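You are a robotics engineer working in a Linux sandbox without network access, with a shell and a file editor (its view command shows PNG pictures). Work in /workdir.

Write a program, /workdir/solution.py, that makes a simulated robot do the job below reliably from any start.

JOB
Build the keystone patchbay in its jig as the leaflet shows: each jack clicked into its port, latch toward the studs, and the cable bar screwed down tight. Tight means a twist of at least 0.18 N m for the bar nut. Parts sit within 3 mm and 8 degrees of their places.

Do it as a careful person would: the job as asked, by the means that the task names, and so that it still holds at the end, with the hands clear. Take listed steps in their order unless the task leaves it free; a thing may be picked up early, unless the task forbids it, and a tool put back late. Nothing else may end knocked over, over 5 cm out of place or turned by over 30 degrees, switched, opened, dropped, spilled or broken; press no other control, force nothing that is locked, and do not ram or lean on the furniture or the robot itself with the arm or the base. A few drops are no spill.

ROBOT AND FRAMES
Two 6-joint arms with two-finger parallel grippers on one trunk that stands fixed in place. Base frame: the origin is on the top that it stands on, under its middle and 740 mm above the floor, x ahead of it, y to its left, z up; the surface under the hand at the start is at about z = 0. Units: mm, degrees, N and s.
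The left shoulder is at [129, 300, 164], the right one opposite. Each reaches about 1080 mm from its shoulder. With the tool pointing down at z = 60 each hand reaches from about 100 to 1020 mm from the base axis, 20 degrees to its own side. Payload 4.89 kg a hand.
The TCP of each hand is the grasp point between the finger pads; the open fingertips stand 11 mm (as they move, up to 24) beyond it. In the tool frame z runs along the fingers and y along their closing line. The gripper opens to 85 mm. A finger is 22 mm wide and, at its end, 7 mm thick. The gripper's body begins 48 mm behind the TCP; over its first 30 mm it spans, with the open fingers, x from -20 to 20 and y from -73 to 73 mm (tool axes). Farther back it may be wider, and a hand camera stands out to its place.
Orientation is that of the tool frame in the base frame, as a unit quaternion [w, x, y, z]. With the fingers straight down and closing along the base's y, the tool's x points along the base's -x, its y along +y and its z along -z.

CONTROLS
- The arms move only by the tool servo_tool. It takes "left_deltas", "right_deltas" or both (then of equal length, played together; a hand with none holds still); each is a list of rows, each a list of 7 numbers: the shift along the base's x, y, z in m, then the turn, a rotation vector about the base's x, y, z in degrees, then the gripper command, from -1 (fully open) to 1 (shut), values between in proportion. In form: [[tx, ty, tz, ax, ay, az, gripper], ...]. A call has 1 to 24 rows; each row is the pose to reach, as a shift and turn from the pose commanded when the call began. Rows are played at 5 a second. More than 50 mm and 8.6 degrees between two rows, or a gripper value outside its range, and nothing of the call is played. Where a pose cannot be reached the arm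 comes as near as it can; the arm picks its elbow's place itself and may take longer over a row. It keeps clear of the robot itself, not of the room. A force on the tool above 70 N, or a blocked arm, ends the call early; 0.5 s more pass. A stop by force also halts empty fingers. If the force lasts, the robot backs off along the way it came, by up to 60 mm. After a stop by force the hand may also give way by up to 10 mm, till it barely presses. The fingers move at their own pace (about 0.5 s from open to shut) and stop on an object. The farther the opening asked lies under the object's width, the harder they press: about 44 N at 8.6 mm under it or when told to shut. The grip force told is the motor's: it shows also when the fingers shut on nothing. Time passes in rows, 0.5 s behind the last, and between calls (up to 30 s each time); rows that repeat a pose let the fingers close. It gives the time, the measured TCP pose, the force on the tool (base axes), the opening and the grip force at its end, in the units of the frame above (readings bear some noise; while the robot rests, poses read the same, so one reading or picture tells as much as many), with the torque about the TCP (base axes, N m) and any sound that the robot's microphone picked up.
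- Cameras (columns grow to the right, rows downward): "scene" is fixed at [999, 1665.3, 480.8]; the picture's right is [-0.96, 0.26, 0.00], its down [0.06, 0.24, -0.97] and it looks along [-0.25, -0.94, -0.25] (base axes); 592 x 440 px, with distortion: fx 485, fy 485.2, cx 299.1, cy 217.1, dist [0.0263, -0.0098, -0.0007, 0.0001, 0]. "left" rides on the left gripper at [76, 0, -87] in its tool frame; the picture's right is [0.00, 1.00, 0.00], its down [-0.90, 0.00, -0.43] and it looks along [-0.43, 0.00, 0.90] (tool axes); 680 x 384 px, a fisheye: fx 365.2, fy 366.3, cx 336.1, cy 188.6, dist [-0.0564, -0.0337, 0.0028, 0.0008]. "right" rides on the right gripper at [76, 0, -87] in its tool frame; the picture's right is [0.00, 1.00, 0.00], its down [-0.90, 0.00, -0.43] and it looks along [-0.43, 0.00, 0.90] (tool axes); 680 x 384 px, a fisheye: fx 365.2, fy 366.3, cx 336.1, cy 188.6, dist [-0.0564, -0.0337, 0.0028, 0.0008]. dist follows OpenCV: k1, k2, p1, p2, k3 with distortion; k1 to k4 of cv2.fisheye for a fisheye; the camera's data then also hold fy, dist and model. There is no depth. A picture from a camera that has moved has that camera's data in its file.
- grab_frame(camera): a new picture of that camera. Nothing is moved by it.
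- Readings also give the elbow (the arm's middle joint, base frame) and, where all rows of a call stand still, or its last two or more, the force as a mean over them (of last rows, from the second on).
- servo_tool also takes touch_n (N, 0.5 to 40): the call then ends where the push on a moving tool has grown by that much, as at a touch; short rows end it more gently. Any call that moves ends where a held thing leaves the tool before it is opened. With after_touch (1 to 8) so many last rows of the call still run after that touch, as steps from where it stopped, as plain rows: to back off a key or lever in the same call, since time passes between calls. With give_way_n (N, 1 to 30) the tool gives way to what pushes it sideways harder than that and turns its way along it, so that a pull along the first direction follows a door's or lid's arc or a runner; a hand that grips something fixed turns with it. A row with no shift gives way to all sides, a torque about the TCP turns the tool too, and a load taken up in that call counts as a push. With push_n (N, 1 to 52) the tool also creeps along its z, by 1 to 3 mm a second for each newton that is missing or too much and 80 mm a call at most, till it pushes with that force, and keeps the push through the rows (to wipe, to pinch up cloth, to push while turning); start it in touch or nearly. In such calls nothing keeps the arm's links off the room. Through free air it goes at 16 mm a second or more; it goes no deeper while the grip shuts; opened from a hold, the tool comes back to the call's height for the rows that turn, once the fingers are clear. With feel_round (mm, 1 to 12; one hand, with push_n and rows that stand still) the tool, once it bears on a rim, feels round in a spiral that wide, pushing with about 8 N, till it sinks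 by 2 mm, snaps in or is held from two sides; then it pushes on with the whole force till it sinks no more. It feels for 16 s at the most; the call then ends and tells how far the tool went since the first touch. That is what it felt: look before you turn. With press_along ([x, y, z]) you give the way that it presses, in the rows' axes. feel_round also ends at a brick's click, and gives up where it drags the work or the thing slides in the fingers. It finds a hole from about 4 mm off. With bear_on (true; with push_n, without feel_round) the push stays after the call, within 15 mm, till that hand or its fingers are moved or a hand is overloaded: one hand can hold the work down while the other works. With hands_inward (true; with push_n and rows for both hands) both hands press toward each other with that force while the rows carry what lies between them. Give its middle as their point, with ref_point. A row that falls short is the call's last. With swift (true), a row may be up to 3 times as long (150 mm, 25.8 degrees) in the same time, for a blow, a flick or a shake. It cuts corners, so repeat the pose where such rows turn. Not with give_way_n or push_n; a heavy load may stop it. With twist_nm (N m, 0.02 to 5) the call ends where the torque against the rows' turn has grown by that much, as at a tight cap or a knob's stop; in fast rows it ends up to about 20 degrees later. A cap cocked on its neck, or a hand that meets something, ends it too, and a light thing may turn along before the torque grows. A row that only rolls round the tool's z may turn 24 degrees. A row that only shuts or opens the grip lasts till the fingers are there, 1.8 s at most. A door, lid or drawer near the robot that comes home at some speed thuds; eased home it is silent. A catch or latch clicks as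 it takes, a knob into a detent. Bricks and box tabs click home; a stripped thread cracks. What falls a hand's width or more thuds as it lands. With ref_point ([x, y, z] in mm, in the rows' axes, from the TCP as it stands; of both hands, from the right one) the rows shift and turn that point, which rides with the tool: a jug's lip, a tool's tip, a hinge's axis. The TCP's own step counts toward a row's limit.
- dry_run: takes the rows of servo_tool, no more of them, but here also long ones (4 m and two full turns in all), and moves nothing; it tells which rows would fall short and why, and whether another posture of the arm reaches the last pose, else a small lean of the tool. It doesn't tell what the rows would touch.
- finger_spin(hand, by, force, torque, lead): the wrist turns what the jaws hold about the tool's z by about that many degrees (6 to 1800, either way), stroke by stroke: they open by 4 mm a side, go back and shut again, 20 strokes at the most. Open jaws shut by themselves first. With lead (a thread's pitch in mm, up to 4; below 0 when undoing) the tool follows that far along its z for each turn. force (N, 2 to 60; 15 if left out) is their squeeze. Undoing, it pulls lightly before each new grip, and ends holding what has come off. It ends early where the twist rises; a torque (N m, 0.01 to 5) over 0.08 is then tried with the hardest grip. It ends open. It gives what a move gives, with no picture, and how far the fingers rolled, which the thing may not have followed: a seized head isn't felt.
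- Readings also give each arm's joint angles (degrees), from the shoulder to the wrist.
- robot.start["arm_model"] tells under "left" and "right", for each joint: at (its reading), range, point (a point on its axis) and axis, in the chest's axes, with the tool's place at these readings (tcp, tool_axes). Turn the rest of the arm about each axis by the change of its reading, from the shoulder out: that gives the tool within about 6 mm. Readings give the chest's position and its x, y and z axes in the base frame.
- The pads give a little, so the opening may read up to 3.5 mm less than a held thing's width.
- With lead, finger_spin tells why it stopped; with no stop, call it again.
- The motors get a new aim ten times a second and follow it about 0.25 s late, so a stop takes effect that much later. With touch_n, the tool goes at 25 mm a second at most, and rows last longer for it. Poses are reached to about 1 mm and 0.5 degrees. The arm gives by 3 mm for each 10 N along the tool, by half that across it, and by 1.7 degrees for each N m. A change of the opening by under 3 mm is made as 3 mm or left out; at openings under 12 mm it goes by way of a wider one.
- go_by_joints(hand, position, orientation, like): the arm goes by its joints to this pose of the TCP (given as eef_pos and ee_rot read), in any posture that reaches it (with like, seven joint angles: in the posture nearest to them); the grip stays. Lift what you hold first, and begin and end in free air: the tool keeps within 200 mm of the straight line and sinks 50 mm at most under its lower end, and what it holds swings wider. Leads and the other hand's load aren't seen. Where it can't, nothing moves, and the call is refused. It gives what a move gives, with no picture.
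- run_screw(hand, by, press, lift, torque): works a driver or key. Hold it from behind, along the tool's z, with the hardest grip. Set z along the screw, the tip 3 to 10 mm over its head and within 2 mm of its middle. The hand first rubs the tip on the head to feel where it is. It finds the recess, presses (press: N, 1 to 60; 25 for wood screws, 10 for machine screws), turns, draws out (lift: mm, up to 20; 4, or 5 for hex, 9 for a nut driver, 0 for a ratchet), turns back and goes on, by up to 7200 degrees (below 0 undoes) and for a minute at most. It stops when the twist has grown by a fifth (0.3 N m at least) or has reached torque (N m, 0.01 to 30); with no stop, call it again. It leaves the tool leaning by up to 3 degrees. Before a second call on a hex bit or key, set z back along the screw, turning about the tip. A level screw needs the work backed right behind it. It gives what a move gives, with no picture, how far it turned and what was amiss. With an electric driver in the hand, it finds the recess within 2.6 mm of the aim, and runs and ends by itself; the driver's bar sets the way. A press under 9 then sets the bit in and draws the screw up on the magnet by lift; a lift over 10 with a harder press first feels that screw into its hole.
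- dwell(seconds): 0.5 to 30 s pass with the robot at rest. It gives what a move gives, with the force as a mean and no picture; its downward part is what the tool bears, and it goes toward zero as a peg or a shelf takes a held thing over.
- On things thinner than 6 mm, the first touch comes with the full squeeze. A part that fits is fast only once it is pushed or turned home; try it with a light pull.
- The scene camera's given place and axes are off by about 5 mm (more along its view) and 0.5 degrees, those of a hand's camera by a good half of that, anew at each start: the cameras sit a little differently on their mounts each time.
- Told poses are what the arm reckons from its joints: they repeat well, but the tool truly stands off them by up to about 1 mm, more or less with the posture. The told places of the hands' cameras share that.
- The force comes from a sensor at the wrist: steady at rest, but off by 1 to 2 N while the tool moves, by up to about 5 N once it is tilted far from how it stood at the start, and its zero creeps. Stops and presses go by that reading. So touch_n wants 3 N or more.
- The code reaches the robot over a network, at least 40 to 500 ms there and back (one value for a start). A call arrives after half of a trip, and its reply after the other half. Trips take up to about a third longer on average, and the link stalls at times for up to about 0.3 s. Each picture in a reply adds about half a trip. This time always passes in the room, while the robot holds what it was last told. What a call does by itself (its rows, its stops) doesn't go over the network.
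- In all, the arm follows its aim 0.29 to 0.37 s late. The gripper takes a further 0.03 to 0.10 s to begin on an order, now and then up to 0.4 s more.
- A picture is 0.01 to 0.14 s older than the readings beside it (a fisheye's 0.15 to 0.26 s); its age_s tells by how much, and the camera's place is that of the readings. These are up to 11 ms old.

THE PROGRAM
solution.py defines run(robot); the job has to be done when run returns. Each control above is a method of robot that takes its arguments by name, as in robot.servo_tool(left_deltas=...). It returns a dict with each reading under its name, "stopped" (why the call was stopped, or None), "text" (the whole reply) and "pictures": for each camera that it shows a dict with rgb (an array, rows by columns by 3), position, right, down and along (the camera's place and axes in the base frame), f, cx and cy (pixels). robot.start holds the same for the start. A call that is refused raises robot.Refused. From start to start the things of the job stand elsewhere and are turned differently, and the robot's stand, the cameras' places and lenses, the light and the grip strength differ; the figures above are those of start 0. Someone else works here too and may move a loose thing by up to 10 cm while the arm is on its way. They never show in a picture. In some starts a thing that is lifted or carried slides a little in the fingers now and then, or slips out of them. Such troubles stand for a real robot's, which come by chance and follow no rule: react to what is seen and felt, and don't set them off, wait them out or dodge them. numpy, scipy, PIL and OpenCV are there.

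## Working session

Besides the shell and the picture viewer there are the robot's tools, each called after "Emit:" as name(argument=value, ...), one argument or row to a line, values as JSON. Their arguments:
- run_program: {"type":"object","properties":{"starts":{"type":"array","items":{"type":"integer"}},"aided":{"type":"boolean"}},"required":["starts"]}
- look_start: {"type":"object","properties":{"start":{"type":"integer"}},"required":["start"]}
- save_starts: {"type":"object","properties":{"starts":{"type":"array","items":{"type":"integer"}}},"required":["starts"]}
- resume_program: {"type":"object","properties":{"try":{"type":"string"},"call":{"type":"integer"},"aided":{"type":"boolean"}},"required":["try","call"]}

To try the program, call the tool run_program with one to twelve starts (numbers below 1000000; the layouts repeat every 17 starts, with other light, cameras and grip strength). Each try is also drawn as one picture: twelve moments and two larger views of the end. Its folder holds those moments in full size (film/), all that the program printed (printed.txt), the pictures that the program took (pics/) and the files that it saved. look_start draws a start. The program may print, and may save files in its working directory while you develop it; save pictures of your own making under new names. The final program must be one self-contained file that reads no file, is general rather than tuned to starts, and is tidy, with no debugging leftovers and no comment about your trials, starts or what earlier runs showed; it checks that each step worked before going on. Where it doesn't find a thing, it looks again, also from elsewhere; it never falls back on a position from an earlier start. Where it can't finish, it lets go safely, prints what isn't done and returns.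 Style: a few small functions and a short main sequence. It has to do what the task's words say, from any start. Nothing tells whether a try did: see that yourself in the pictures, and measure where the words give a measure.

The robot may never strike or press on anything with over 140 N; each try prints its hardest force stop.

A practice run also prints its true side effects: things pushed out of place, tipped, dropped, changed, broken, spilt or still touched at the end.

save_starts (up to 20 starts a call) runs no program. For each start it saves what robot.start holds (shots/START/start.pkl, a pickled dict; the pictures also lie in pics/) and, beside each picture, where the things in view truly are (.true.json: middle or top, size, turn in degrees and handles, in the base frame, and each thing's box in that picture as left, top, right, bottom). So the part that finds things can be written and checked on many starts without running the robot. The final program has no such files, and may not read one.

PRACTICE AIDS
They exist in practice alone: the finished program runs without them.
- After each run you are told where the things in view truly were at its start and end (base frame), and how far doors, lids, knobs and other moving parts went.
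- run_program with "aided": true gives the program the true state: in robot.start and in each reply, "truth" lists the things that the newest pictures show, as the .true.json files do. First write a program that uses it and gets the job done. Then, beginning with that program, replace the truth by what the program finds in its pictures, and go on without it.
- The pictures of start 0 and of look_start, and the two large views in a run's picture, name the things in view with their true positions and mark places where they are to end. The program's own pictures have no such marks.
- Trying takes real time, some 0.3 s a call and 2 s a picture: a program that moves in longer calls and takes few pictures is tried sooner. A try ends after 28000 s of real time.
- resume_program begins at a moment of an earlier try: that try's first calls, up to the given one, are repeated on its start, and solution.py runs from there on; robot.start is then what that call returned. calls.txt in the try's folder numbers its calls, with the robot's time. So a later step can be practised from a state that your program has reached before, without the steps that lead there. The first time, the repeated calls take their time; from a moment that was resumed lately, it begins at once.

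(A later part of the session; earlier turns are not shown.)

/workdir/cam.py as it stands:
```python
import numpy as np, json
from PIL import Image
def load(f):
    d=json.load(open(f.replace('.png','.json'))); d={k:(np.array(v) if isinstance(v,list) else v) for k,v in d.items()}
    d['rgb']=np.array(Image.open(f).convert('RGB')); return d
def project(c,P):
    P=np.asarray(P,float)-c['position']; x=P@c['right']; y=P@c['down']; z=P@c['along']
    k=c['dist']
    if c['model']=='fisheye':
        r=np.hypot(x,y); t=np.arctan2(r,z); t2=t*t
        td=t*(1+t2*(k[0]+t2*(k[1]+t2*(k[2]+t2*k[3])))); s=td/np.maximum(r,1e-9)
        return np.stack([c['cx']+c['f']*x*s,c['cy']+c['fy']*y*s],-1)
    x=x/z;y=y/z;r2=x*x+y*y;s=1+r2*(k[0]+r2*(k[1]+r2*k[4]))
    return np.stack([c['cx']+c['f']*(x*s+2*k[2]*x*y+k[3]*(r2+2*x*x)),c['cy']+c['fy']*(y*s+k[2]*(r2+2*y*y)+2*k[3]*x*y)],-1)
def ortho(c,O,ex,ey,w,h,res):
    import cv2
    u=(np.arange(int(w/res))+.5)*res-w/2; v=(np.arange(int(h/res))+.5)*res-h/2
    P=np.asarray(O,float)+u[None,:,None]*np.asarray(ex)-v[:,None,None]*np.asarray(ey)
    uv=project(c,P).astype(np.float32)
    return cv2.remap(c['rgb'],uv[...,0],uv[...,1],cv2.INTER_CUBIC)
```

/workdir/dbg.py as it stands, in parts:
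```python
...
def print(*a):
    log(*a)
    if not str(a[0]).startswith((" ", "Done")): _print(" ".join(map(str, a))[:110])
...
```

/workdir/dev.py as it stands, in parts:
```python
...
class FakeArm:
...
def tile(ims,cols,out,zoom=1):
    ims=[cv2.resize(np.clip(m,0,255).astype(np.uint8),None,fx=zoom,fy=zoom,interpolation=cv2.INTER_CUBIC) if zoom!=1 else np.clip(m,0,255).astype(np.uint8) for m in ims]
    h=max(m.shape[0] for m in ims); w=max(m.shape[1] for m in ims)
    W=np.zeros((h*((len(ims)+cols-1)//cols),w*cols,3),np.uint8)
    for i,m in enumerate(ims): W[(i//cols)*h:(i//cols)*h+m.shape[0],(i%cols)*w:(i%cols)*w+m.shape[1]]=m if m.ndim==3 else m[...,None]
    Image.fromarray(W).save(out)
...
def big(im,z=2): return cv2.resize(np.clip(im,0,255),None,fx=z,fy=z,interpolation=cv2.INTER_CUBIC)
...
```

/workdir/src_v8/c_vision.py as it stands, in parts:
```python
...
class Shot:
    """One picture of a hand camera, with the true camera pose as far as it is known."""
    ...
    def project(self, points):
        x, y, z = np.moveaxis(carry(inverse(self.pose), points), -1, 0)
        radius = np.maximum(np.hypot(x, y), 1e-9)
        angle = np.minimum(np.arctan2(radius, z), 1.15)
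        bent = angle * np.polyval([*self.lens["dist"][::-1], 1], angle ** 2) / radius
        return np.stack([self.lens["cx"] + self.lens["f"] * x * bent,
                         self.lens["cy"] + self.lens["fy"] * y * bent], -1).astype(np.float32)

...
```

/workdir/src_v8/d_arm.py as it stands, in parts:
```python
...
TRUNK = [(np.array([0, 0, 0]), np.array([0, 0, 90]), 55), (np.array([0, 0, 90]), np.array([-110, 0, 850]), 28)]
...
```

Emit:
run_program(
  starts=[104,105,106,107,108,109,110,111,112,113,114,115],
)

```text
start 104: the program ran to its end; ended at 1596 s after 784 calls; force stops 0; side effects: none; picture: runs/052_start104/film.png
truly, at the start (base frame, mm): spacer tube middle [530.0, 471.0, 25.0], turned 16.0 degrees; spacer tube middle [522.0, 520.0, 25.0], turned 176.0 degrees; cable bar middle [390.0, 284.0, 23.0], turned -135.0 degrees; panel jack middle [471.0, 533.0, 17.0], turned -152.0 degrees; panel jack middle [465.0, 225.0, 17.0], turned 156.0 degrees; panel jack middle [524.0, 627.0, 17.0], turned 49.0 degrees; panel jack middle [87.0, 95.0, 13.0], turned -135.0 degrees; panel jack middle [461.0, 468.0, 17.0], turned 69.0 degrees; panel jack middle [544.0, 351.0, 17.0], turned -107.0 degrees; panel jack middle [246.0, 82.0, 17.0], turned -21.0 degrees; panel jack middle [173.0, 228.0, 17.0], turned -108.0 degrees; bar nut middle [432.0, 418.0, 16.0], turned 132.0 degrees; bar nut middle [235.0, 402.0, 16.0], turned 130.0 degrees; patchbay leaflet middle [550.0, 113.0, 133.0], turned -136.0 degrees; keystone panel middle [298.0, 376.0, 35.0], turned -135.0 degrees; patchbay kit board middle [348.0, 327.0, 10.0], turned -135.0 degrees
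truly, at the end (base frame, mm): cable bar middle [307.0, 366.0, 53.0], turned -135.0 degrees; panel jack middle [355.0, 437.0, 24.0], turned -134.0 degrees; panel jack middle [338.0, 420.0, 25.0], turned -135.0 degrees; panel jack middle [321.0, 403.0, 25.0], turned -135.0 degrees; panel jack middle [236.0, 318.0, 25.0], turned -135.0 degrees; panel jack middle [287.0, 369.0, 25.0], turned -136.0 degrees; panel jack middle [270.0, 352.0, 25.0], turned -135.0 degrees; panel jack middle [253.0, 335.0, 25.0], turned -135.0 degrees; panel jack middle [304.0, 386.0, 25.0], turned -135.0 degrees; bar nut middle [384.0, 442.0, 63.0], turned -61.0 degrees; bar nut middle [231.0, 289.0, 63.0], turned -100.0 degrees
Done: the blue jack in port 1.
Done: the blue jack in port 2.
Done: the orange jack in port 3.
Done: the orange jack in port 7.
Done: the green jack in port 4.
Done: the green jack in port 8.
Done: the red jack in port 6.
Done: the white jack in port 5.
Done: the spacer on stud 1.
Done: the spacer on stud 2.
Done: the cable bar on the spacers.
Done: the nut on stud 1.
Done: the nut on stud 2.

start 105: the program ran to its end; ended at 1664 s after 849 calls; force stops 0; side effects: none; picture: runs/052_start105/film.png
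truly, at the start (base frame, mm): spacer tube middle [465.0, 566.0, 25.0], turned 30.0 degrees; spacer tube middle [404.0, 479.0, 25.0], turned -138.0 degrees; cable bar middle [390.0, 284.0, 23.0], turned -135.0 degrees; panel jack middle [603.0, 521.0, 17.0], turned -36.0 degrees; panel jack middle [298.0, 59.0, 17.0], turned -128.0 degrees; panel jack middle [222.0, 427.0, 17.0], turned 61.0 degrees; panel jack middle [165.0, 56.0, 17.0], turned -143.0 degrees; panel jack middle [427.0, 369.0, 17.0], turned -4.0 degrees; panel jack middle [553.0, 358.0, 17.0], turned 32.0 degrees; panel jack middle [294.0, 259.0, 17.0], turned 19.0 degrees; panel jack middle [198.0, 232.0, 17.0], turned -128.0 degrees; bar nut middle [472.0, 310.0, 16.0], turned 44.0 degrees; bar nut middle [0.0, 121.0, 8.0], turned -140.0 degrees; patchbay leaflet middle [552.0, 130.0, 133.0], turned -134.0 degrees; blue network lead middle [567.0, 749.0, 3.0]; white network lead middle [616.0, 700.0, 3.0]
truly, at the end (base frame, mm): spacer tube middle [232.0, 290.0, 34.0], turned 24.0 degrees; spacer tube middle [384.0, 443.0, 34.0], turned -156.0 degrees; cable bar middle [309.0, 366.0, 53.0], turned -135.0 degrees; panel jack middle [356.0, 438.0, 25.0], turned -135.0 degrees; panel jack middle [339.0, 421.0, 24.0], turned -135.0 degrees; panel jack middle [322.0, 404.0, 24.0], turned -135.0 degrees; panel jack middle [237.0, 319.0, 25.0], turned -135.0 degrees; panel jack middle [288.0, 370.0, 25.0], turned -136.0 degrees; panel jack middle [271.0, 353.0, 25.0], turned -135.0 degrees; panel jack middle [254.0, 336.0, 25.0], turned -135.0 degrees; panel jack middle [305.0, 387.0, 25.0], turned -134.0 degrees; bar nut middle [385.0, 443.0, 63.0], turned -163.0 degrees; bar nut middle [232.0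, 290.0, 63.0], turned 160.0 degrees
Done: the blue jack in port 1.
Done: the blue jack in port 2.
Done: the orange jack in port 3.
Done: the orange jack in port 7.
Done: the green jack in port 4.
Trouble with the green jack in port 8: the left arm did not get through: stopped in row 9 (left hand): the held thing left the tool; the commanded pose is now the measured one.
Done: the green jack in port 8.
Done: the red jack in port 6.
Done: the white jack in port 5.
Done: the spacer on stud 1.
Trouble with the spacer on stud 2: the steel spacer has slid in the fingers.
Done: the spacer on stud 2.
Trouble with the cable bar on the spacers: the right arm was stopped in row 5 (right hand): the held thing left the tool; the commanded pose is now the measured one.
Done: the cable bar on the spacers.
Done: the nut on stud 1.
Done: the nut on stud 2.

start 106: the program ran to its end; ended at 1895 s after 928 calls; force stops 0; side effects: none; picture: runs/052_start106/film.png
truly, at the start (base frame, mm): spacer tube middle [534.0, 395.0, 25.0], turned -94.0 degrees; spacer tube middle [392.0, 210.0, 25.0], turned -96.0 degrees; cable bar middle [355.0, 249.0, 23.0], turned -135.0 degrees; panel jack middle [480.0, 590.0, 17.0], turned -56.0 degrees; panel jack middle [-15.0, 181.0, 17.0], turned 100.0 degrees; panel jack middle [465.0, 299.0, 17.0], turned 81.0 degrees; panel jack middle [250.0, 6.0, 17.0], turned 168.0 degrees; panel jack middle [528.0, 282.0, 17.0], turned 17.0 degrees; panel jack middle [603.0, 502.0, 11.0], turned 7.0 degrees; panel jack middle [122.0, 44.0, 17.0], turned -38.0 degrees; panel jack middle [231.0, 390.0, 17.0], turned 23.0 degrees; bar nut middle [364.0, 340.0, 16.0], turned 44.0 degrees; bar nut middle [125.0, 199.0, 16.0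], turned -105.0 degrees; patchbay leaflet middle [537.0, 93.0, 133.0], turned -136.0 degrees; keystone panel middle [263.0, 341.0, 35.0], turned -135.0 degrees; patchbay kit board middle [313.0, 291.0, 10.0], turned -135.0 degrees
truly, at the end (base frame, mm): spacer tube middle [195.0, 254.0, 34.0], turned -79.0 degrees; cable bar middle [272.0, 331.0, 53.0], turned -135.0 degrees; panel jack middle [320.0, 401.0, 24.0], turned -135.0 degrees; panel jack middle [302.0, 384.0, 25.0], turned -135.0 degrees; panel jack middle [286.0, 367.0, 24.0], turned -135.0 degrees; panel jack middle [200.0, 283.0, 25.0], turned -135.0 degrees; panel jack middle [252.0, 333.0, 24.0], turned -136.0 degrees; panel jack middle [235.0, 317.0, 25.0], turned -135.0 degrees; panel jack middle [218.0, 300.0, 25.0], turned -135.0 degrees; panel jack middle [268.0, 351.0, 25.0], turned -135.0 degrees; bar nut middle [348.0, 406.0, 63.0], turned -151.0 degrees; bar nut middle [195.0, 254.0, 63.0], turned 38.0 degrees
Trouble with the blue jack in port 1: the blue jack is no longer where it was.
Done: the blue jack in port 1.
Done: the blue jack in port 2.
Done: the orange jack in port 3.
Done: the orange jack in port 7.
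Done: the green jack in port 4.
Done: the green jack in port 8.
Done: the red jack in port 6.
Done: the white jack in port 5.
Done: the spacer on stud 1.
Done: the spacer on stud 2.
Trouble with the cable bar on the spacers: the right arm did not get through: stopped in row 4 (right hand): the held thing left the tool; the commanded pose is now the measured one.
Trouble with the cable bar on the spacers: the left arm was stopped in row 5 (left hand): the held thing left the tool; the commanded pose is now the measured one.
Done: the cable bar on the spacers.
Done: the nut on stud 1.
Done: the nut on stud 2.

start 107: the simulator could not run this start; take another

start 108: the program ran to its end; ended at 1534 s after 799 calls; force stops 0; side effects: none; picture: runs/052_start108/film.png
truly, at the start (base frame, mm): spacer tube middle [646.0, 604.0, 17.0], turned 136.0 degrees; spacer tube middle [421.0, 206.0, 25.0], turned 175.0 degrees; cable bar middle [390.0, 284.0, 23.0], turned -135.0 degrees; panel jack middle [372.0, 577.0, 17.0], turned 16.0 degrees; panel jack middle [488.0, 305.0, 17.0], turned -10.0 degrees; panel jack middle [547.0, 510.0, 17.0], turned -84.0 degrees; panel jack middle [238.0, 422.0, 17.0], turned 46.0 degrees; panel jack middle [591.0, 369.0, 17.0], turned -30.0 degrees; panel jack middle [449.0, 404.0, 17.0], turned 87.0 degrees; panel jack middle [389.0, 337.0, 17.0], turned 64.0 degrees; panel jack middle [213.0, 18.0, 17.0], turned -4.0 degrees; bar nut middle [333.0, 148.0, 16.0], turned 144.0 degrees; bar nut middle [125.0, 141.0, 17.0], turned 58.0 degrees; patchbay leaflet middle [558.0, 118.0, 133.0], turned -134.0 degrees; white network lead middle [616.0, 700.0, 3.0]; blue network lead middle [567.0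, 749.0, 3.0]
truly, at the end (base frame, mm): spacer tube middle [231.0, 290.0, 34.0], turned 122.0 degrees; spacer tube middle [384.0, 443.0, 34.0], turned -141.0 degrees; cable bar middle [308.0, 367.0, 53.0], turned -135.0 degrees; panel jack middle [356.0, 438.0, 24.0], turned -134.0 degrees; panel jack middle [339.0, 421.0, 25.0], turned -134.0 degrees; panel jack middle [254.0, 336.0, 25.0], turned -135.0 degrees; panel jack middle [305.0, 387.0, 25.0], turned -135.0 degrees; panel jack middle [288.0, 370.0, 24.0], turned -136.0 degrees; panel jack middle [271.0, 353.0, 25.0], turned -135.0 degrees; panel jack middle [322.0, 404.0, 24.0], turned -134.0 degrees; panel jack middle [237.0, 319.0, 25.0], turned -135.0 degrees; bar nut middle [384.0, 443.0, 63.0], turned -10.0 degrees; bar nut middle [232.0, 290.0, 63.0], turned -173.0 degrees
Done: the blue jack in port 1.
Done: the blue jack in port 2.
Done: the orange jack in port 3.
Done: the orange jack in port 7.
Done: the green jack in port 4.
Done: the green jack in port 8.
Done: the red jack in port 6.
Done: the white jack in port 5.
Done: the spacer on stud 1.
Done: the spacer on stud 2.
Done: the cable bar on the spacers.
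Done: the nut on stud 1.
Done: the nut on stud 2.

start 109: the program ran to its end; ended at 1822 s after 882 calls; force stops 0; side effects: none; picture: runs/052_start109/film.png
truly, at the start (base frame, mm): spacer tube middle [372.0, 522.0, 25.0], turned -16.0 degrees; spacer tube middle [525.0, 573.0, 17.0], turned -119.0 degrees; cable bar middle [355.0, 249.0, 23.0], turned -135.0 degrees; panel jack middle [560.0, 379.0, 17.0], turned -145.0 degrees; panel jack middle [235.0, 78.0, 17.0], turned 169.0 degrees; panel jack middle [494.0, 256.0, 17.0], turned 55.0 degrees; panel jack middle [331.0, 140.0, 17.0], turned 129.0 degrees; panel jack middle [367.0, 352.0, 17.0], turned -151.0 degrees; panel jack middle [477.0, 338.0, 17.0], turned -168.0 degrees; panel jack middle [64.0, 65.0, 17.0], turned -124.0 degrees; panel jack middle [136.0, 332.0, 17.0], turned -55.0 degrees; bar nut middle [101.0, 163.0, 16.0], turned -65.0 degrees; bar nut middle [406.0, 197.0, 16.0], turned -13.0 degrees; patchbay leaflet middle [520.0, 87.0, 133.0], turned -132.0 degrees; keystone panel middle [263.0, 341.0, 35.0], turned -135.0 degrees; blue network lead middle [532.0, 713.0, 3.0]
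truly, at the end (base frame, mm): spacer tube middle [195.0, 255.0, 34.0], turned -158.0 degrees; cable bar middle [271.0, 331.0, 53.0], turned -135.0 degrees; panel jack middle [319.0, 403.0, 25.0], turned -135.0 degrees; panel jack middle [303.0, 386.0, 25.0], turned -135.0 degrees; panel jack middle [286.0, 368.0, 24.0], turned -136.0 degrees; panel jack middle [201.0, 284.0, 25.0], turned -135.0 degrees; panel jack middle [252.0, 335.0, 25.0], turned -135.0 degrees; panel jack middle [235.0, 318.0, 24.0], turned -135.0 degrees; panel jack middle [218.0, 301.0, 25.0], turned -135.0 degrees; panel jack middle [269.0, 352.0, 25.0], turned -135.0 degrees; bar nut middle [196.0, 255.0, 63.0], turned 80.0 degrees; bar nut middle [348.0, 408.0, 63.0], turned -178.0 degrees
Trouble with the blue jack in port 1: the left arm was stopped in row 6 (left hand): the held thing left the tool; the commanded pose is now the measured one.
Trouble with the blue jack in port 1: the blue jack is not in the fingers as it should be.
Done: the blue jack in port 1.
Done: the blue jack in port 2.
Done: the orange jack in port 3.
Done: the orange jack in port 7.
Trouble with the green jack in port 4: the right arm was stopped in row 4 (right hand): the held thing left the tool; the commanded pose is now the measured one.
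Done: the green jack in port 4.
Done: the green jack in port 8.
Done: the red jack in port 6.
Done: the white jack in port 5.
Done: the spacer on stud 1.
Done: the spacer on stud 2.
Done: the cable bar on the spacers.
Done: the nut on stud 1.
Done: the nut on stud 2.

start 110: the program ran to its end; ended at 1804 s after 870 calls; force stops 0; side effects: none; picture: runs/052_start110/film.png
truly, at the start (base frame, mm): spacer tube middle [339.0, 493.0, 25.0], turned -113.0 degrees; spacer tube middle [243.0, 449.0, 25.0], turned 143.0 degrees; cable bar middle [390.0, 284.0, 23.0], turned -135.0 degrees; panel jack middle [564.0, 545.0, 17.0], turned 68.0 degrees; panel jack middle [77.0, 69.0, 9.0], turned -116.0 degrees; panel jack middle [532.0, 322.0, 17.0], turned 8.0 degrees; panel jack middle [51.0, 228.0, 17.0], turned 131.0 degrees; panel jack middle [538.0, 478.0, 17.0], turned 129.0 degrees; panel jack middle [463.0, 460.0, 17.0], turned -151.0 degrees; panel jack middle [258.0, 218.0, 17.0], turned 87.0 degrees; panel jack middle [230.0, 122.0, 17.0], turned -90.0 degrees; bar nut middle [182.0, 98.0, 16.0], turned -24.0 degrees; bar nut middle [155.0, 286.0, 16.0], turned 74.0 degrees; patchbay leaflet middle [575.0, 146.0, 133.0], turned -137.0 degrees; blue network lead middle [567.0, 749.0, 3.0]; white network lead middle [616.0, 700.0, 3.0]
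truly, at the end (base frame, mm): spacer tube middle [384.0, 441.0, 34.0], turned -140.0 degrees; spacer tube middle [233.0, 287.0, 34.0], turned 107.0 degrees; cable bar middle [308.0, 364.0, 53.0], turned -135.0 degrees; panel jack middle [356.0, 435.0, 24.0], turned -135.0 degrees; panel jack middle [339.0, 418.0, 24.0], turned -134.0 degrees; panel jack middle [255.0, 333.0, 25.0], turned -135.0 degrees; panel jack middle [238.0, 316.0, 24.0], turned -133.0 degrees; panel jack middle [289.0, 367.0, 24.0], turned -135.0 degrees; panel jack middle [272.0, 350.0, 24.0], turned -134.0 degrees; panel jack middle [322.0, 401.0, 25.0], turned -135.0 degrees; panel jack middle [305.0, 384.0, 25.0], turned -135.0 degrees; bar nut middle [233.0, 287.0, 63.0], turned 113.0 degrees; bar nut middle [385.0, 441.0, 63.0], turned -93.0 degrees
Done: the blue jack in port 1.
Done: the blue jack in port 2.
Done: the orange jack in port 3.
Done: the orange jack in port 7.
Done: the green jack in port 4.
Done: the green jack in port 8.
Done: the red jack in port 6.
Done: the white jack in port 5.
Done: the spacer on stud 1.
Done: the spacer on stud 2.
Done: the cable bar on the spacers.
Done: the nut on stud 1.
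Done: the nut on stud 2.

start 111: the program ran to its end; ended at 1659 s after 816 calls; force stops 0; side effects: none; picture: runs/052_start111/film.png
truly, at the start (base frame, mm): spacer tube middle [598.0, 365.0, 25.0], turned -76.0 degrees; spacer tube middle [515.0, 478.0, 25.0], turned -64.0 degrees; cable bar middle [390.0, 284.0, 23.0], turned -135.0 degrees; panel jack middle [556.0, 378.0, 17.0], turned 127.0 degrees; panel jack middle [125.0, 259.0, 17.0], turned 2.0 degrees; panel jack middle [502.0, 343.0, 17.0], turned 77.0 degrees; panel jack middle [249.0, 55.0, 17.0], turned -69.0 degrees; panel jack middle [419.0, 387.0, 17.0], turned 151.0 degrees; panel jack middle [388.0, 523.0, 17.0], turned -103.0 degrees; panel jack middle [230.0, 156.0, 17.0], turned 136.0 degrees; panel jack middle [156.0, 124.0, 17.0], turned 5.0 degrees; bar nut middle [377.0, 197.0, 16.0], turned 117.0 degrees; bar nut middle [327.0, 149.0, 16.0], turned -47.0 degrees; patchbay leaflet middle [537.0, 105.0, 133.0], turned -135.0 degrees; blue network lead middle [567.0, 749.0, 3.0]; white network lead middle [616.0, 700.0, 3.0]
truly, at the end (base frame, mm): spacer tube middle [385.0, 443.0, 34.0], turned -70.0 degrees; spacer tube middle [232.0, 291.0, 34.0], turned -43.0 degrees; cable bar middle [308.0, 366.0, 53.0], turned -135.0 degrees; panel jack middle [356.0, 438.0, 24.0], turned -135.0 degrees; panel jack middle [339.0, 421.0, 24.0], turned -134.0 degrees; panel jack middle [322.0, 404.0, 24.0], turned -135.0 degrees; panel jack middle [237.0, 319.0, 25.0], turned -134.0 degrees; panel jack middle [288.0, 370.0, 24.0], turned -135.0 degrees; panel jack middle [271.0, 353.0, 24.0], turned -136.0 degrees; panel jack middle [254.0, 336.0,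 25.0], turned -134.0 degrees; panel jack middle [305.0, 387.0, 25.0], turned -135.0 degrees; bar nut middle [385.0, 443.0, 63.0], turned -124.0 degrees; bar nut middle [232.0, 290.0, 63.0], turned 119.0 degrees
Done: the blue jack in port 1.
Done: the blue jack in port 2.
Done: the orange jack in port 3.
Done: the orange jack in port 7.
Done: the green jack in port 4.
Done: the green jack in port 8.
Done: the red jack in port 6.
Done: the white jack in port 5.
Done: the spacer on stud 1.
Done: the spacer on stud 2.
Done: the cable bar on the spacers.
Done: the nut on stud 1.
Done: the nut on stud 2.

start 112: the program ran to its end; ended at 1629 s after 814 calls; force stops 0; side effects: none; picture: runs/052_start112/film.png
truly, at the start (base frame, mm): spacer tube middle [388.0, 346.0, 25.0], turned 36.0 degrees; spacer tube middle [378.0, 542.0, 25.0], turned 145.0 degrees; cable bar middle [355.0, 249.0, 23.0], turned -135.0 degrees; panel jack middle [577.0, 497.0, 17.0], turned -22.0 degrees; panel jack middle [142.0, 0.0, 17.0], turned -174.0 degrees; panel jack middle [546.0, 461.0, 17.0], turned -143.0 degrees; panel jack middle [185.0, 373.0, 17.0], turned 25.0 degrees; panel jack middle [498.0, 466.0, 17.0], turned 84.0 degrees; panel jack middle [344.0, 516.0, 17.0], turned -82.0 degrees; panel jack middle [85.0, 242.0, 17.0], turned -33.0 degrees; panel jack middle [364.0, 185.0, 17.0], turned 47.0 degrees; bar nut middle [-14.0, 195.0, 16.0], turned 10.0 degrees; bar nut middle [204.0, 187.0, 16.0], turned 164.0 degrees; white network lead middle [581.0, 665.0, 3.0]; blue network lead middle [532.0, 713.0, 3.0]; patchbay leaflet middle [516.0, 77.0, 133.0], turned -133.0 degrees
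truly, at the end (base frame, mm): spacer tube middle [349.0, 407.0, 34.0], turned 44.0 degrees; spacer tube middle [196.0, 255.0, 34.0], turned 168.0 degrees; cable bar middle [272.0, 330.0, 53.0], turned -135.0 degrees; panel jack middle [320.0, 401.0, 25.0], turned -135.0 degrees; panel jack middle [303.0, 384.0, 24.0], turned -135.0 degrees; panel jack middle [218.0, 300.0, 24.0], turned -135.0 degrees; panel jack middle [269.0, 351.0, 25.0], turned -134.0 degrees; panel jack middle [252.0, 334.0, 24.0], turned -134.0 degrees; panel jack middle [235.0, 317.0, 25.0], turned -135.0 degrees; panel jack middle [286.0, 368.0, 24.0], turned -135.0 degrees; panel jack middle [201.0, 283.0, 24.0], turned -135.0 degrees; bar nut middle [196.0, 254.0, 63.0], turned 133.0 degrees; bar nut middle [349.0, 407.0, 63.0], turned -75.0 degrees
Done: the blue jack in port 1.
Done: the blue jack in port 2.
Trouble with the orange jack in port 3: the right arm did not get through: stopped in row 4 (right hand): the held thing left the tool; the commanded pose is now the measured one.
Done: the orange jack in port 3.
Done: the orange jack in port 7.
Done: the green jack in port 4.
Done: the green jack in port 8.
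Done: the red jack in port 6.
Done: the white jack in port 5.
Done: the spacer on stud 1.
Done: the spacer on stud 2.
Done: the cable bar on the spacers.
Done: the nut on stud 1.
Done: the nut on stud 2.

start 113: the program ran to its end; ended at 1460 s after 725 calls; force stops 0; side effects: none; picture: runs/052_start113/film.png
truly, at the start (base frame, mm): spacer tube middle [605.0, 479.0, 25.0], turned -25.0 degrees; spacer tube middle [453.0, 538.0, 25.0], turned -31.0 degrees; cable bar middle [390.0, 284.0, 23.0], turned -135.0 degrees; panel jack middle [547.0, 617.0, 16.0], turned 59.0 degrees; panel jack middle [424.0, 191.0, 17.0], turned 12.0 degrees; panel jack middle [410.0, 590.0, 17.0], turned 154.0 degrees; panel jack middle [49.0, 86.0, 9.0], turned 159.0 degrees; panel jack middle [307.0, 299.0, 17.0], turned 4.0 degrees; panel jack middle [393.0, 504.0, 17.0], turned -96.0 degrees; panel jack middle [224.0, 388.0, 17.0], turned -64.0 degrees; panel jack middle [125.0, 200.0, 17.0], turned 91.0 degrees; bar nut middle [257.0, 412.0, 16.0], turned -48.0 degrees; bar nut middle [216.0, 177.0, 16.0], turned -59.0 degrees; patchbay leaflet middle [537.0, 106.0, 133.0], turned -133.0 degrees; patchbay kit board middle [348.0, 327.0, 10.0], turned -135.0 degrees
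truly, at the end (base frame, mm): spacer tube middle [605.0, 479.0, 25.0], turned -24.0 degrees; spacer tube middle [453.0, 538.0, 25.0], turned -31.0 degrees; cable bar middle [390.0, 284.0, 23.0], turned -135.0 degrees; panel jack middle [339.0, 420.0, 25.0], turned -135.0 degrees; panel jack middle [356.0, 437.0, 24.0], turned -135.0 degrees; panel jack middle [254.0, 335.0, 24.0], turned -134.0 degrees; panel jack middle [305.0, 386.0, 25.0], turned -134.0 degrees; panel jack middle [307.0, 299.0, 17.0], turned 4.0 degrees; panel jack middle [393.0, 504.0, 17.0], turned -96.0 degrees; panel jack middle [322.0, 403.0, 24.0], turned -135.0 degrees; panel jack middle [58.0, 329.0, 9.0], turned -6.0 degrees; bar nut middle [257.0, 412.0, 16.0], turned -47.0 degrees; bar nut middle [216.0, 177.0, 16.0], turned -59.0 degrees
Done: the blue jack in port 1.
Done: the blue jack in port 2.
Done: the orange jack in port 3.
Done: the orange jack in port 7.
Trouble with the green jack in port 4: the left arm did not get through: stopped in row 12 (left hand): the held thing left the tool; the commanded pose is now the measured one.
Done: the green jack in port 4.
Trouble with the green jack in port 8: no green jack was found.
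Trouble with the green jack in port 8: no green jack was found.
Trouble with the green jack in port 8: no green jack was found.
Not done: the green jack in port 8, the red jack in port 6, the white jack in port 5, the spacer on stud 1, the spacer on stud 2, the cable bar on the spacers, the nut on stud 1, the nut on stud 2.

start 114: the program ran to its end; ended at 1694 s after 816 calls; force stops 0; side effects: none; picture: runs/052_start114/film.png
truly, at the start (base frame, mm): spacer tube middle [523.0, 467.0, 25.0], turned 146.0 degrees; spacer tube middle [627.0, 419.0, 25.0], turned 139.0 degrees; cable bar middle [390.0, 284.0, 23.0], turned -135.0 degrees; panel jack middle [457.0, 535.0, 18.0], turned -45.0 degrees; panel jack middle [193.0, 366.0, 17.0], turned -92.0 degrees; panel jack middle [606.0, 372.0, 17.0], turned -46.0 degrees; panel jack middle [316.0, 268.0, 17.0], turned 96.0 degrees; panel jack middle [504.0, 323.0, 17.0], turned 87.0 degrees; panel jack middle [586.0, 550.0, 17.0], turned 56.0 degrees; panel jack middle [287.0, 76.0, 17.0], turned 151.0 degrees; panel jack middle [190.0, 200.0, 17.0], turned -165.0 degrees; bar nut middle [462.0, 271.0, 16.0], turned -135.0 degrees; bar nut middle [264.0, 180.0, 16.0], turned -43.0 degrees; patchbay leaflet middle [556.0, 136.0, 133.0], turned -135.0 degrees; keystone panel middle [298.0, 376.0, 35.0], turned -135.0 degrees; patchbay kit board middle [348.0, 327.0, 10.0], turned -135.0 degrees
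truly, at the end (base frame, mm): spacer tube middle [384.0, 441.0, 34.0], turned 160.0 degrees; spacer tube middle [232.0, 289.0, 34.0], turned 116.0 degrees; cable bar middle [308.0, 365.0, 53.0], turned -135.0 degrees; panel jack middle [356.0, 437.0, 24.0], turned -135.0 degrees; panel jack middle [339.0, 420.0, 24.0], turned -135.0 degrees; panel jack middle [322.0, 403.0, 24.0], turned -135.0 degrees; panel jack middle [305.0, 386.0, 25.0], turned -135.0 degrees; panel jack middle [288.0, 369.0, 25.0], turned -134.0 degrees; panel jack middle [271.0, 352.0, 25.0], turned -135.0 degrees; panel jack middle [254.0, 335.0, 25.0], turned -135.0 degrees; panel jack middle [237.0, 318.0, 25.0], turned -135.0 degrees; bar nut middle [384.0, 442.0, 63.0], turned 45.0 degrees; bar nut middle [232.0, 289.0, 63.0], turned 120.0 degrees
Done: the blue jack in port 1.
Done: the blue jack in port 2.
Done: the orange jack in port 3.
Done: the orange jack in port 7.
Done: the green jack in port 4.
Done: the green jack in port 8.
Done: the red jack in port 6.
Done: the white jack in port 5.
Done: the spacer on stud 1.
Done: the spacer on stud 2.
Done: the cable bar on the spacers.
Done: the nut on stud 1.
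Done: the nut on stud 2.

start 115: the program ran to its end; ended at 1591 s after 813 calls; force stops 0; side effects: none; picture: runs/052_start115/film.png
truly, at the start (base frame, mm): spacer tube middle [495.0, 300.0, 25.0], turned 66.0 degrees; spacer tube middle [373.0, 165.0, 25.0], turned 39.0 degrees; cable bar middle [355.0, 249.0, 23.0], turned -135.0 degrees; panel jack middle [422.0, 370.0, 17.0], turned 68.0 degrees; panel jack middle [154.0, -21.0, 17.0], turned -166.0 degrees; panel jack middle [419.0, 432.0, 17.0], turned -44.0 degrees; panel jack middle [87.0, 257.0, 17.0], turned 173.0 degrees; panel jack middle [458.0, 614.0, 17.0], turned 77.0 degrees; panel jack middle [571.0, 444.0, 17.0], turned 78.0 degrees; panel jack middle [155.0, 87.0, 17.0], turned -116.0 degrees; panel jack middle [164.0, 154.0, 17.0], turned -152.0 degrees; bar nut middle [116.0, 96.0, 16.0], turned 101.0 degrees; bar nut middle [212.0, 375.0, 16.0], turned -53.0 degrees; patchbay leaflet middle [500.0, 70.0, 133.0], turned -133.0 degrees; blue network lead middle [532.0, 713.0, 3.0]; patchbay kit board middle [313.0, 291.0, 10.0], turned -135.0 degrees
truly, at the end (base frame, mm): spacer tube middle [349.0, 408.0, 34.0], turned 82.0 degrees; spacer tube middle [197.0, 255.0, 34.0], turned 57.0 degrees; cable bar middle [273.0, 331.0, 53.0], turned -135.0 degrees; panel jack middle [321.0, 402.0, 25.0], turned -135.0 degrees; panel jack middle [304.0, 385.0, 25.0], turned -135.0 degrees; panel jack middle [287.0, 368.0, 25.0], turned -135.0 degrees; panel jack middle [270.0, 351.0, 25.0], turned -135.0 degrees; panel jack middle [253.0, 334.0, 25.0], turned -134.0 degrees; panel jack middle [236.0, 317.0, 25.0], turned -135.0 degrees; panel jack middle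 [219.0, 300.0, 25.0], turned -135.0 degrees; panel jack middle [202.0, 283.0, 25.0], turned -136.0 degrees; bar nut middle [197.0, 254.0, 63.0], turned -110.0 degrees; bar nut middle [349.0, 407.0, 63.0], turned 67.0 degrees
Trouble with the blue jack in port 1: the blue jack is not in the fingers as it should be.
Done: the blue jack in port 1.
Done: the blue jack in port 2.
Done: the orange jack in port 3.
Done: the orange jack in port 7.
Done: the green jack in port 4.
Done: the green jack in port 8.
Done: the red jack in port 6.
Done: the white jack in port 5.
Done: the spacer on stud 1.
Done: the spacer on stud 2.
Done: the cable bar on the spacers.
Done: the nut on stud 1.
Done: the nut on stud 2.
```

```bash
cd /workdir; cp solution.py solution_v8_clean.py; ls runs/052_start113; ls runs/052_start113/pics | wc -l; ls runs/052_start113/pics | tail -8; grep -n "left the tool" runs/052_start113/calls.txt | cut -c1-200; sed -n 1,3p runs/052_start113/calls.txt | cut -c1-200; cat runs/052_start113/pics/$(ls runs/052_start113/pics | grep json | tail -1)
```

```text
calls.txt
film
film.png
pics
printed.txt
solution.py
332
771_left.json
771_left.png
775_left.json
775_left.png
779_left.json
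779_left.png
782_left.json
782_left.png
1 1.7 s servo_tool
2 2.9 s servo_tool
3 3.2 s dry_run
{"position": [220.5, -177.9, 395.7], "right": [-0.0026, 1.0, -0.0014], "down": [1.0, 0.0026, 0.0094], "along": [0.0094, -0.0014, -1.0], "f": 365.2, "cx": 336.1, "cy": 188.6, "fy": 366.3, "dist": [-0.0564, -0.0337, 0.0028, 0.0008], "model": "fisheye", "age_s": 0.209}
```

View /workdir/runs/052_start113/film.png

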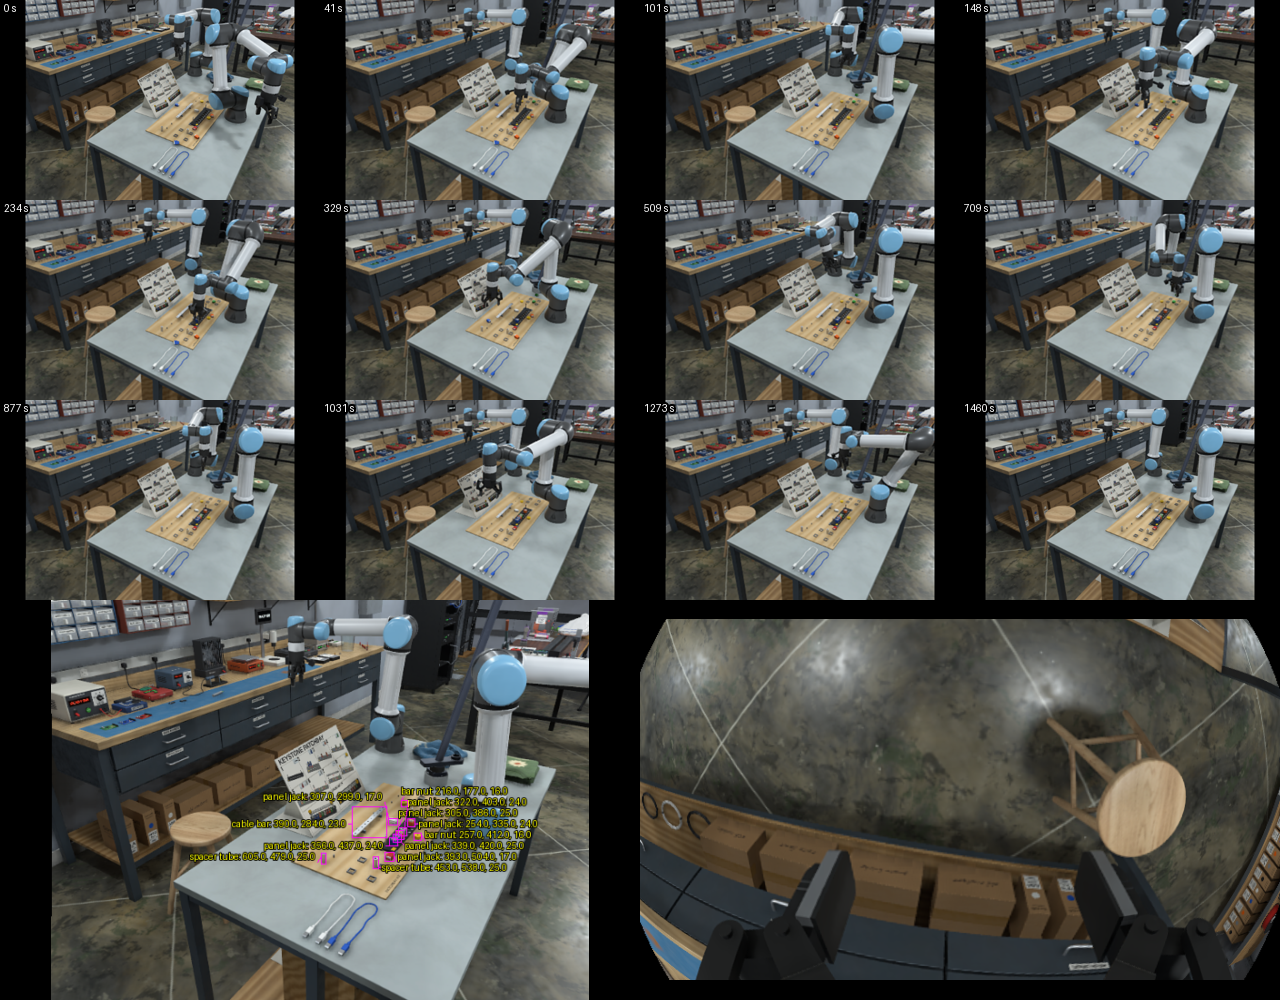

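```bash
cd /workdir; export OMP_NUM_THREADS=1; cat > t_lost.py <<'E'
from dev import *
import sys
d='runs/052_start113'; P=np.array([58,329,9.])
A=FakeArm(); ims=[]
for f in sorted(glob.glob(d+'/pics/*.json'),key=lambda f:int(os.path.basename(f).split('_')[0])):
    n=int(os.path.basename(f).split('_')[0])
    if n<250 or 'scene' in f: continue
    j=json.load(open(f)); j['rgb']=np.array(Image.open(f[:-4]+'png').convert('RGB')); s=Shot(j,A,TRUNK)
    u,v=s.project(P)
    if not(10<u<670 and 10<v<374): continue
    im=np.pad(s.rgb,((50,50),(50,50),(0,0)))[int(v):int(v)+100,int(u):int(u)+100]; im=np.ascontiguousarray(big(im,1.6)).clip(0,255).astype(np.uint8)
    cv2.circle(im,(80,80),26,(255,0,255),1); cv2.putText(im,os.path.basename(f)[:-5][:5],(2,14),0,.5,(255,255,0),1); ims.append(im)
print(len(ims)); tile(ims[:56],8,'v/lost.png')
E
python3 t_lost.py; sed -n 255,345p runs/052_start113/calls.txt | awk '{printf "%s:%s:%s ", $1,$2,substr($4,1,5)}'
```

```text
69
255:531.7:servo 256:533.3:servo 257:535.1:servo 258:535.4:dry_r 259:537.8:servo 260:538.1:grab_ 261:538.5:dry_r 262:543.0:servo 263:543.2:grab_ 264:546.4:dry_r 265:549.2:servo 266:549.5:dry_r 267:549.8:grab_ 268:551.2:servo 269:554.3:servo 270:555.9:servo 271:556.1:grab_ 272:557.9:servo 273:558.1:dry_r 274:559.5:servo 275:559.8:grab_ 276:561.8:servo 277:563.0:servo 278:565.5:servo 279:568.4:servo 280:570.0:servo 281:571.8:servo 282:572.1:dry_r 283:577.5:servo 284:581.9:servo 285:582.3:dry_r 286:587.7:servo 287:589.1:servo 288:589.3:grab_ 289:589.8:dry_r 290:594.2:servo 291:594.4:grab_ 292:600.9:dry_r 293:603.7:servo 294:603.9:grab_ 295:604.4:dry_r 296:608.9:servo 297:609.1:grab_ 298:615.7:dry_r 299:620.1:servo 300:620.5:dry_r 301:620.7:grab_ 302:622.1:servo 303:625.2:servo 304:626.8:servo 305:628.6:servo 306:629.5:dry_r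 307:635.0:servo 308:636.1:servo 309:638.7:servo 310:640.3:servo 311:641.9:servo 312:642.2:dry_r 313:645.6:servo 314:645.8:grab_ 315:646.3:dry_r 316:650.7:servo 317:650.9:grab_ 318:654.9:dry_r 319:660.4:servo 320:663.1:servo 321:663.6:dry_r 322:669.0:servo 323:674.2:servo 324:674.5:dry_r 325:674.8:grab_ 326:676.2:servo 327:679.3:servo 328:680.9:servo 329:681.1:grab_ 330:683.1:servo 331:684.3:dry_r 332:689.2:servo 333:689.5:grab_ 334:691.6:servo 335:692.8:servo 336:695.0:servo 337:697.8:servo 338:699.4:servo 339:701.2:servo 340:701.5:dry_r 341:703.5:servo 342:703.8:grab_ 343:704.2:dry_r 344:708.6:servo 345:708.9:grab_ 
```

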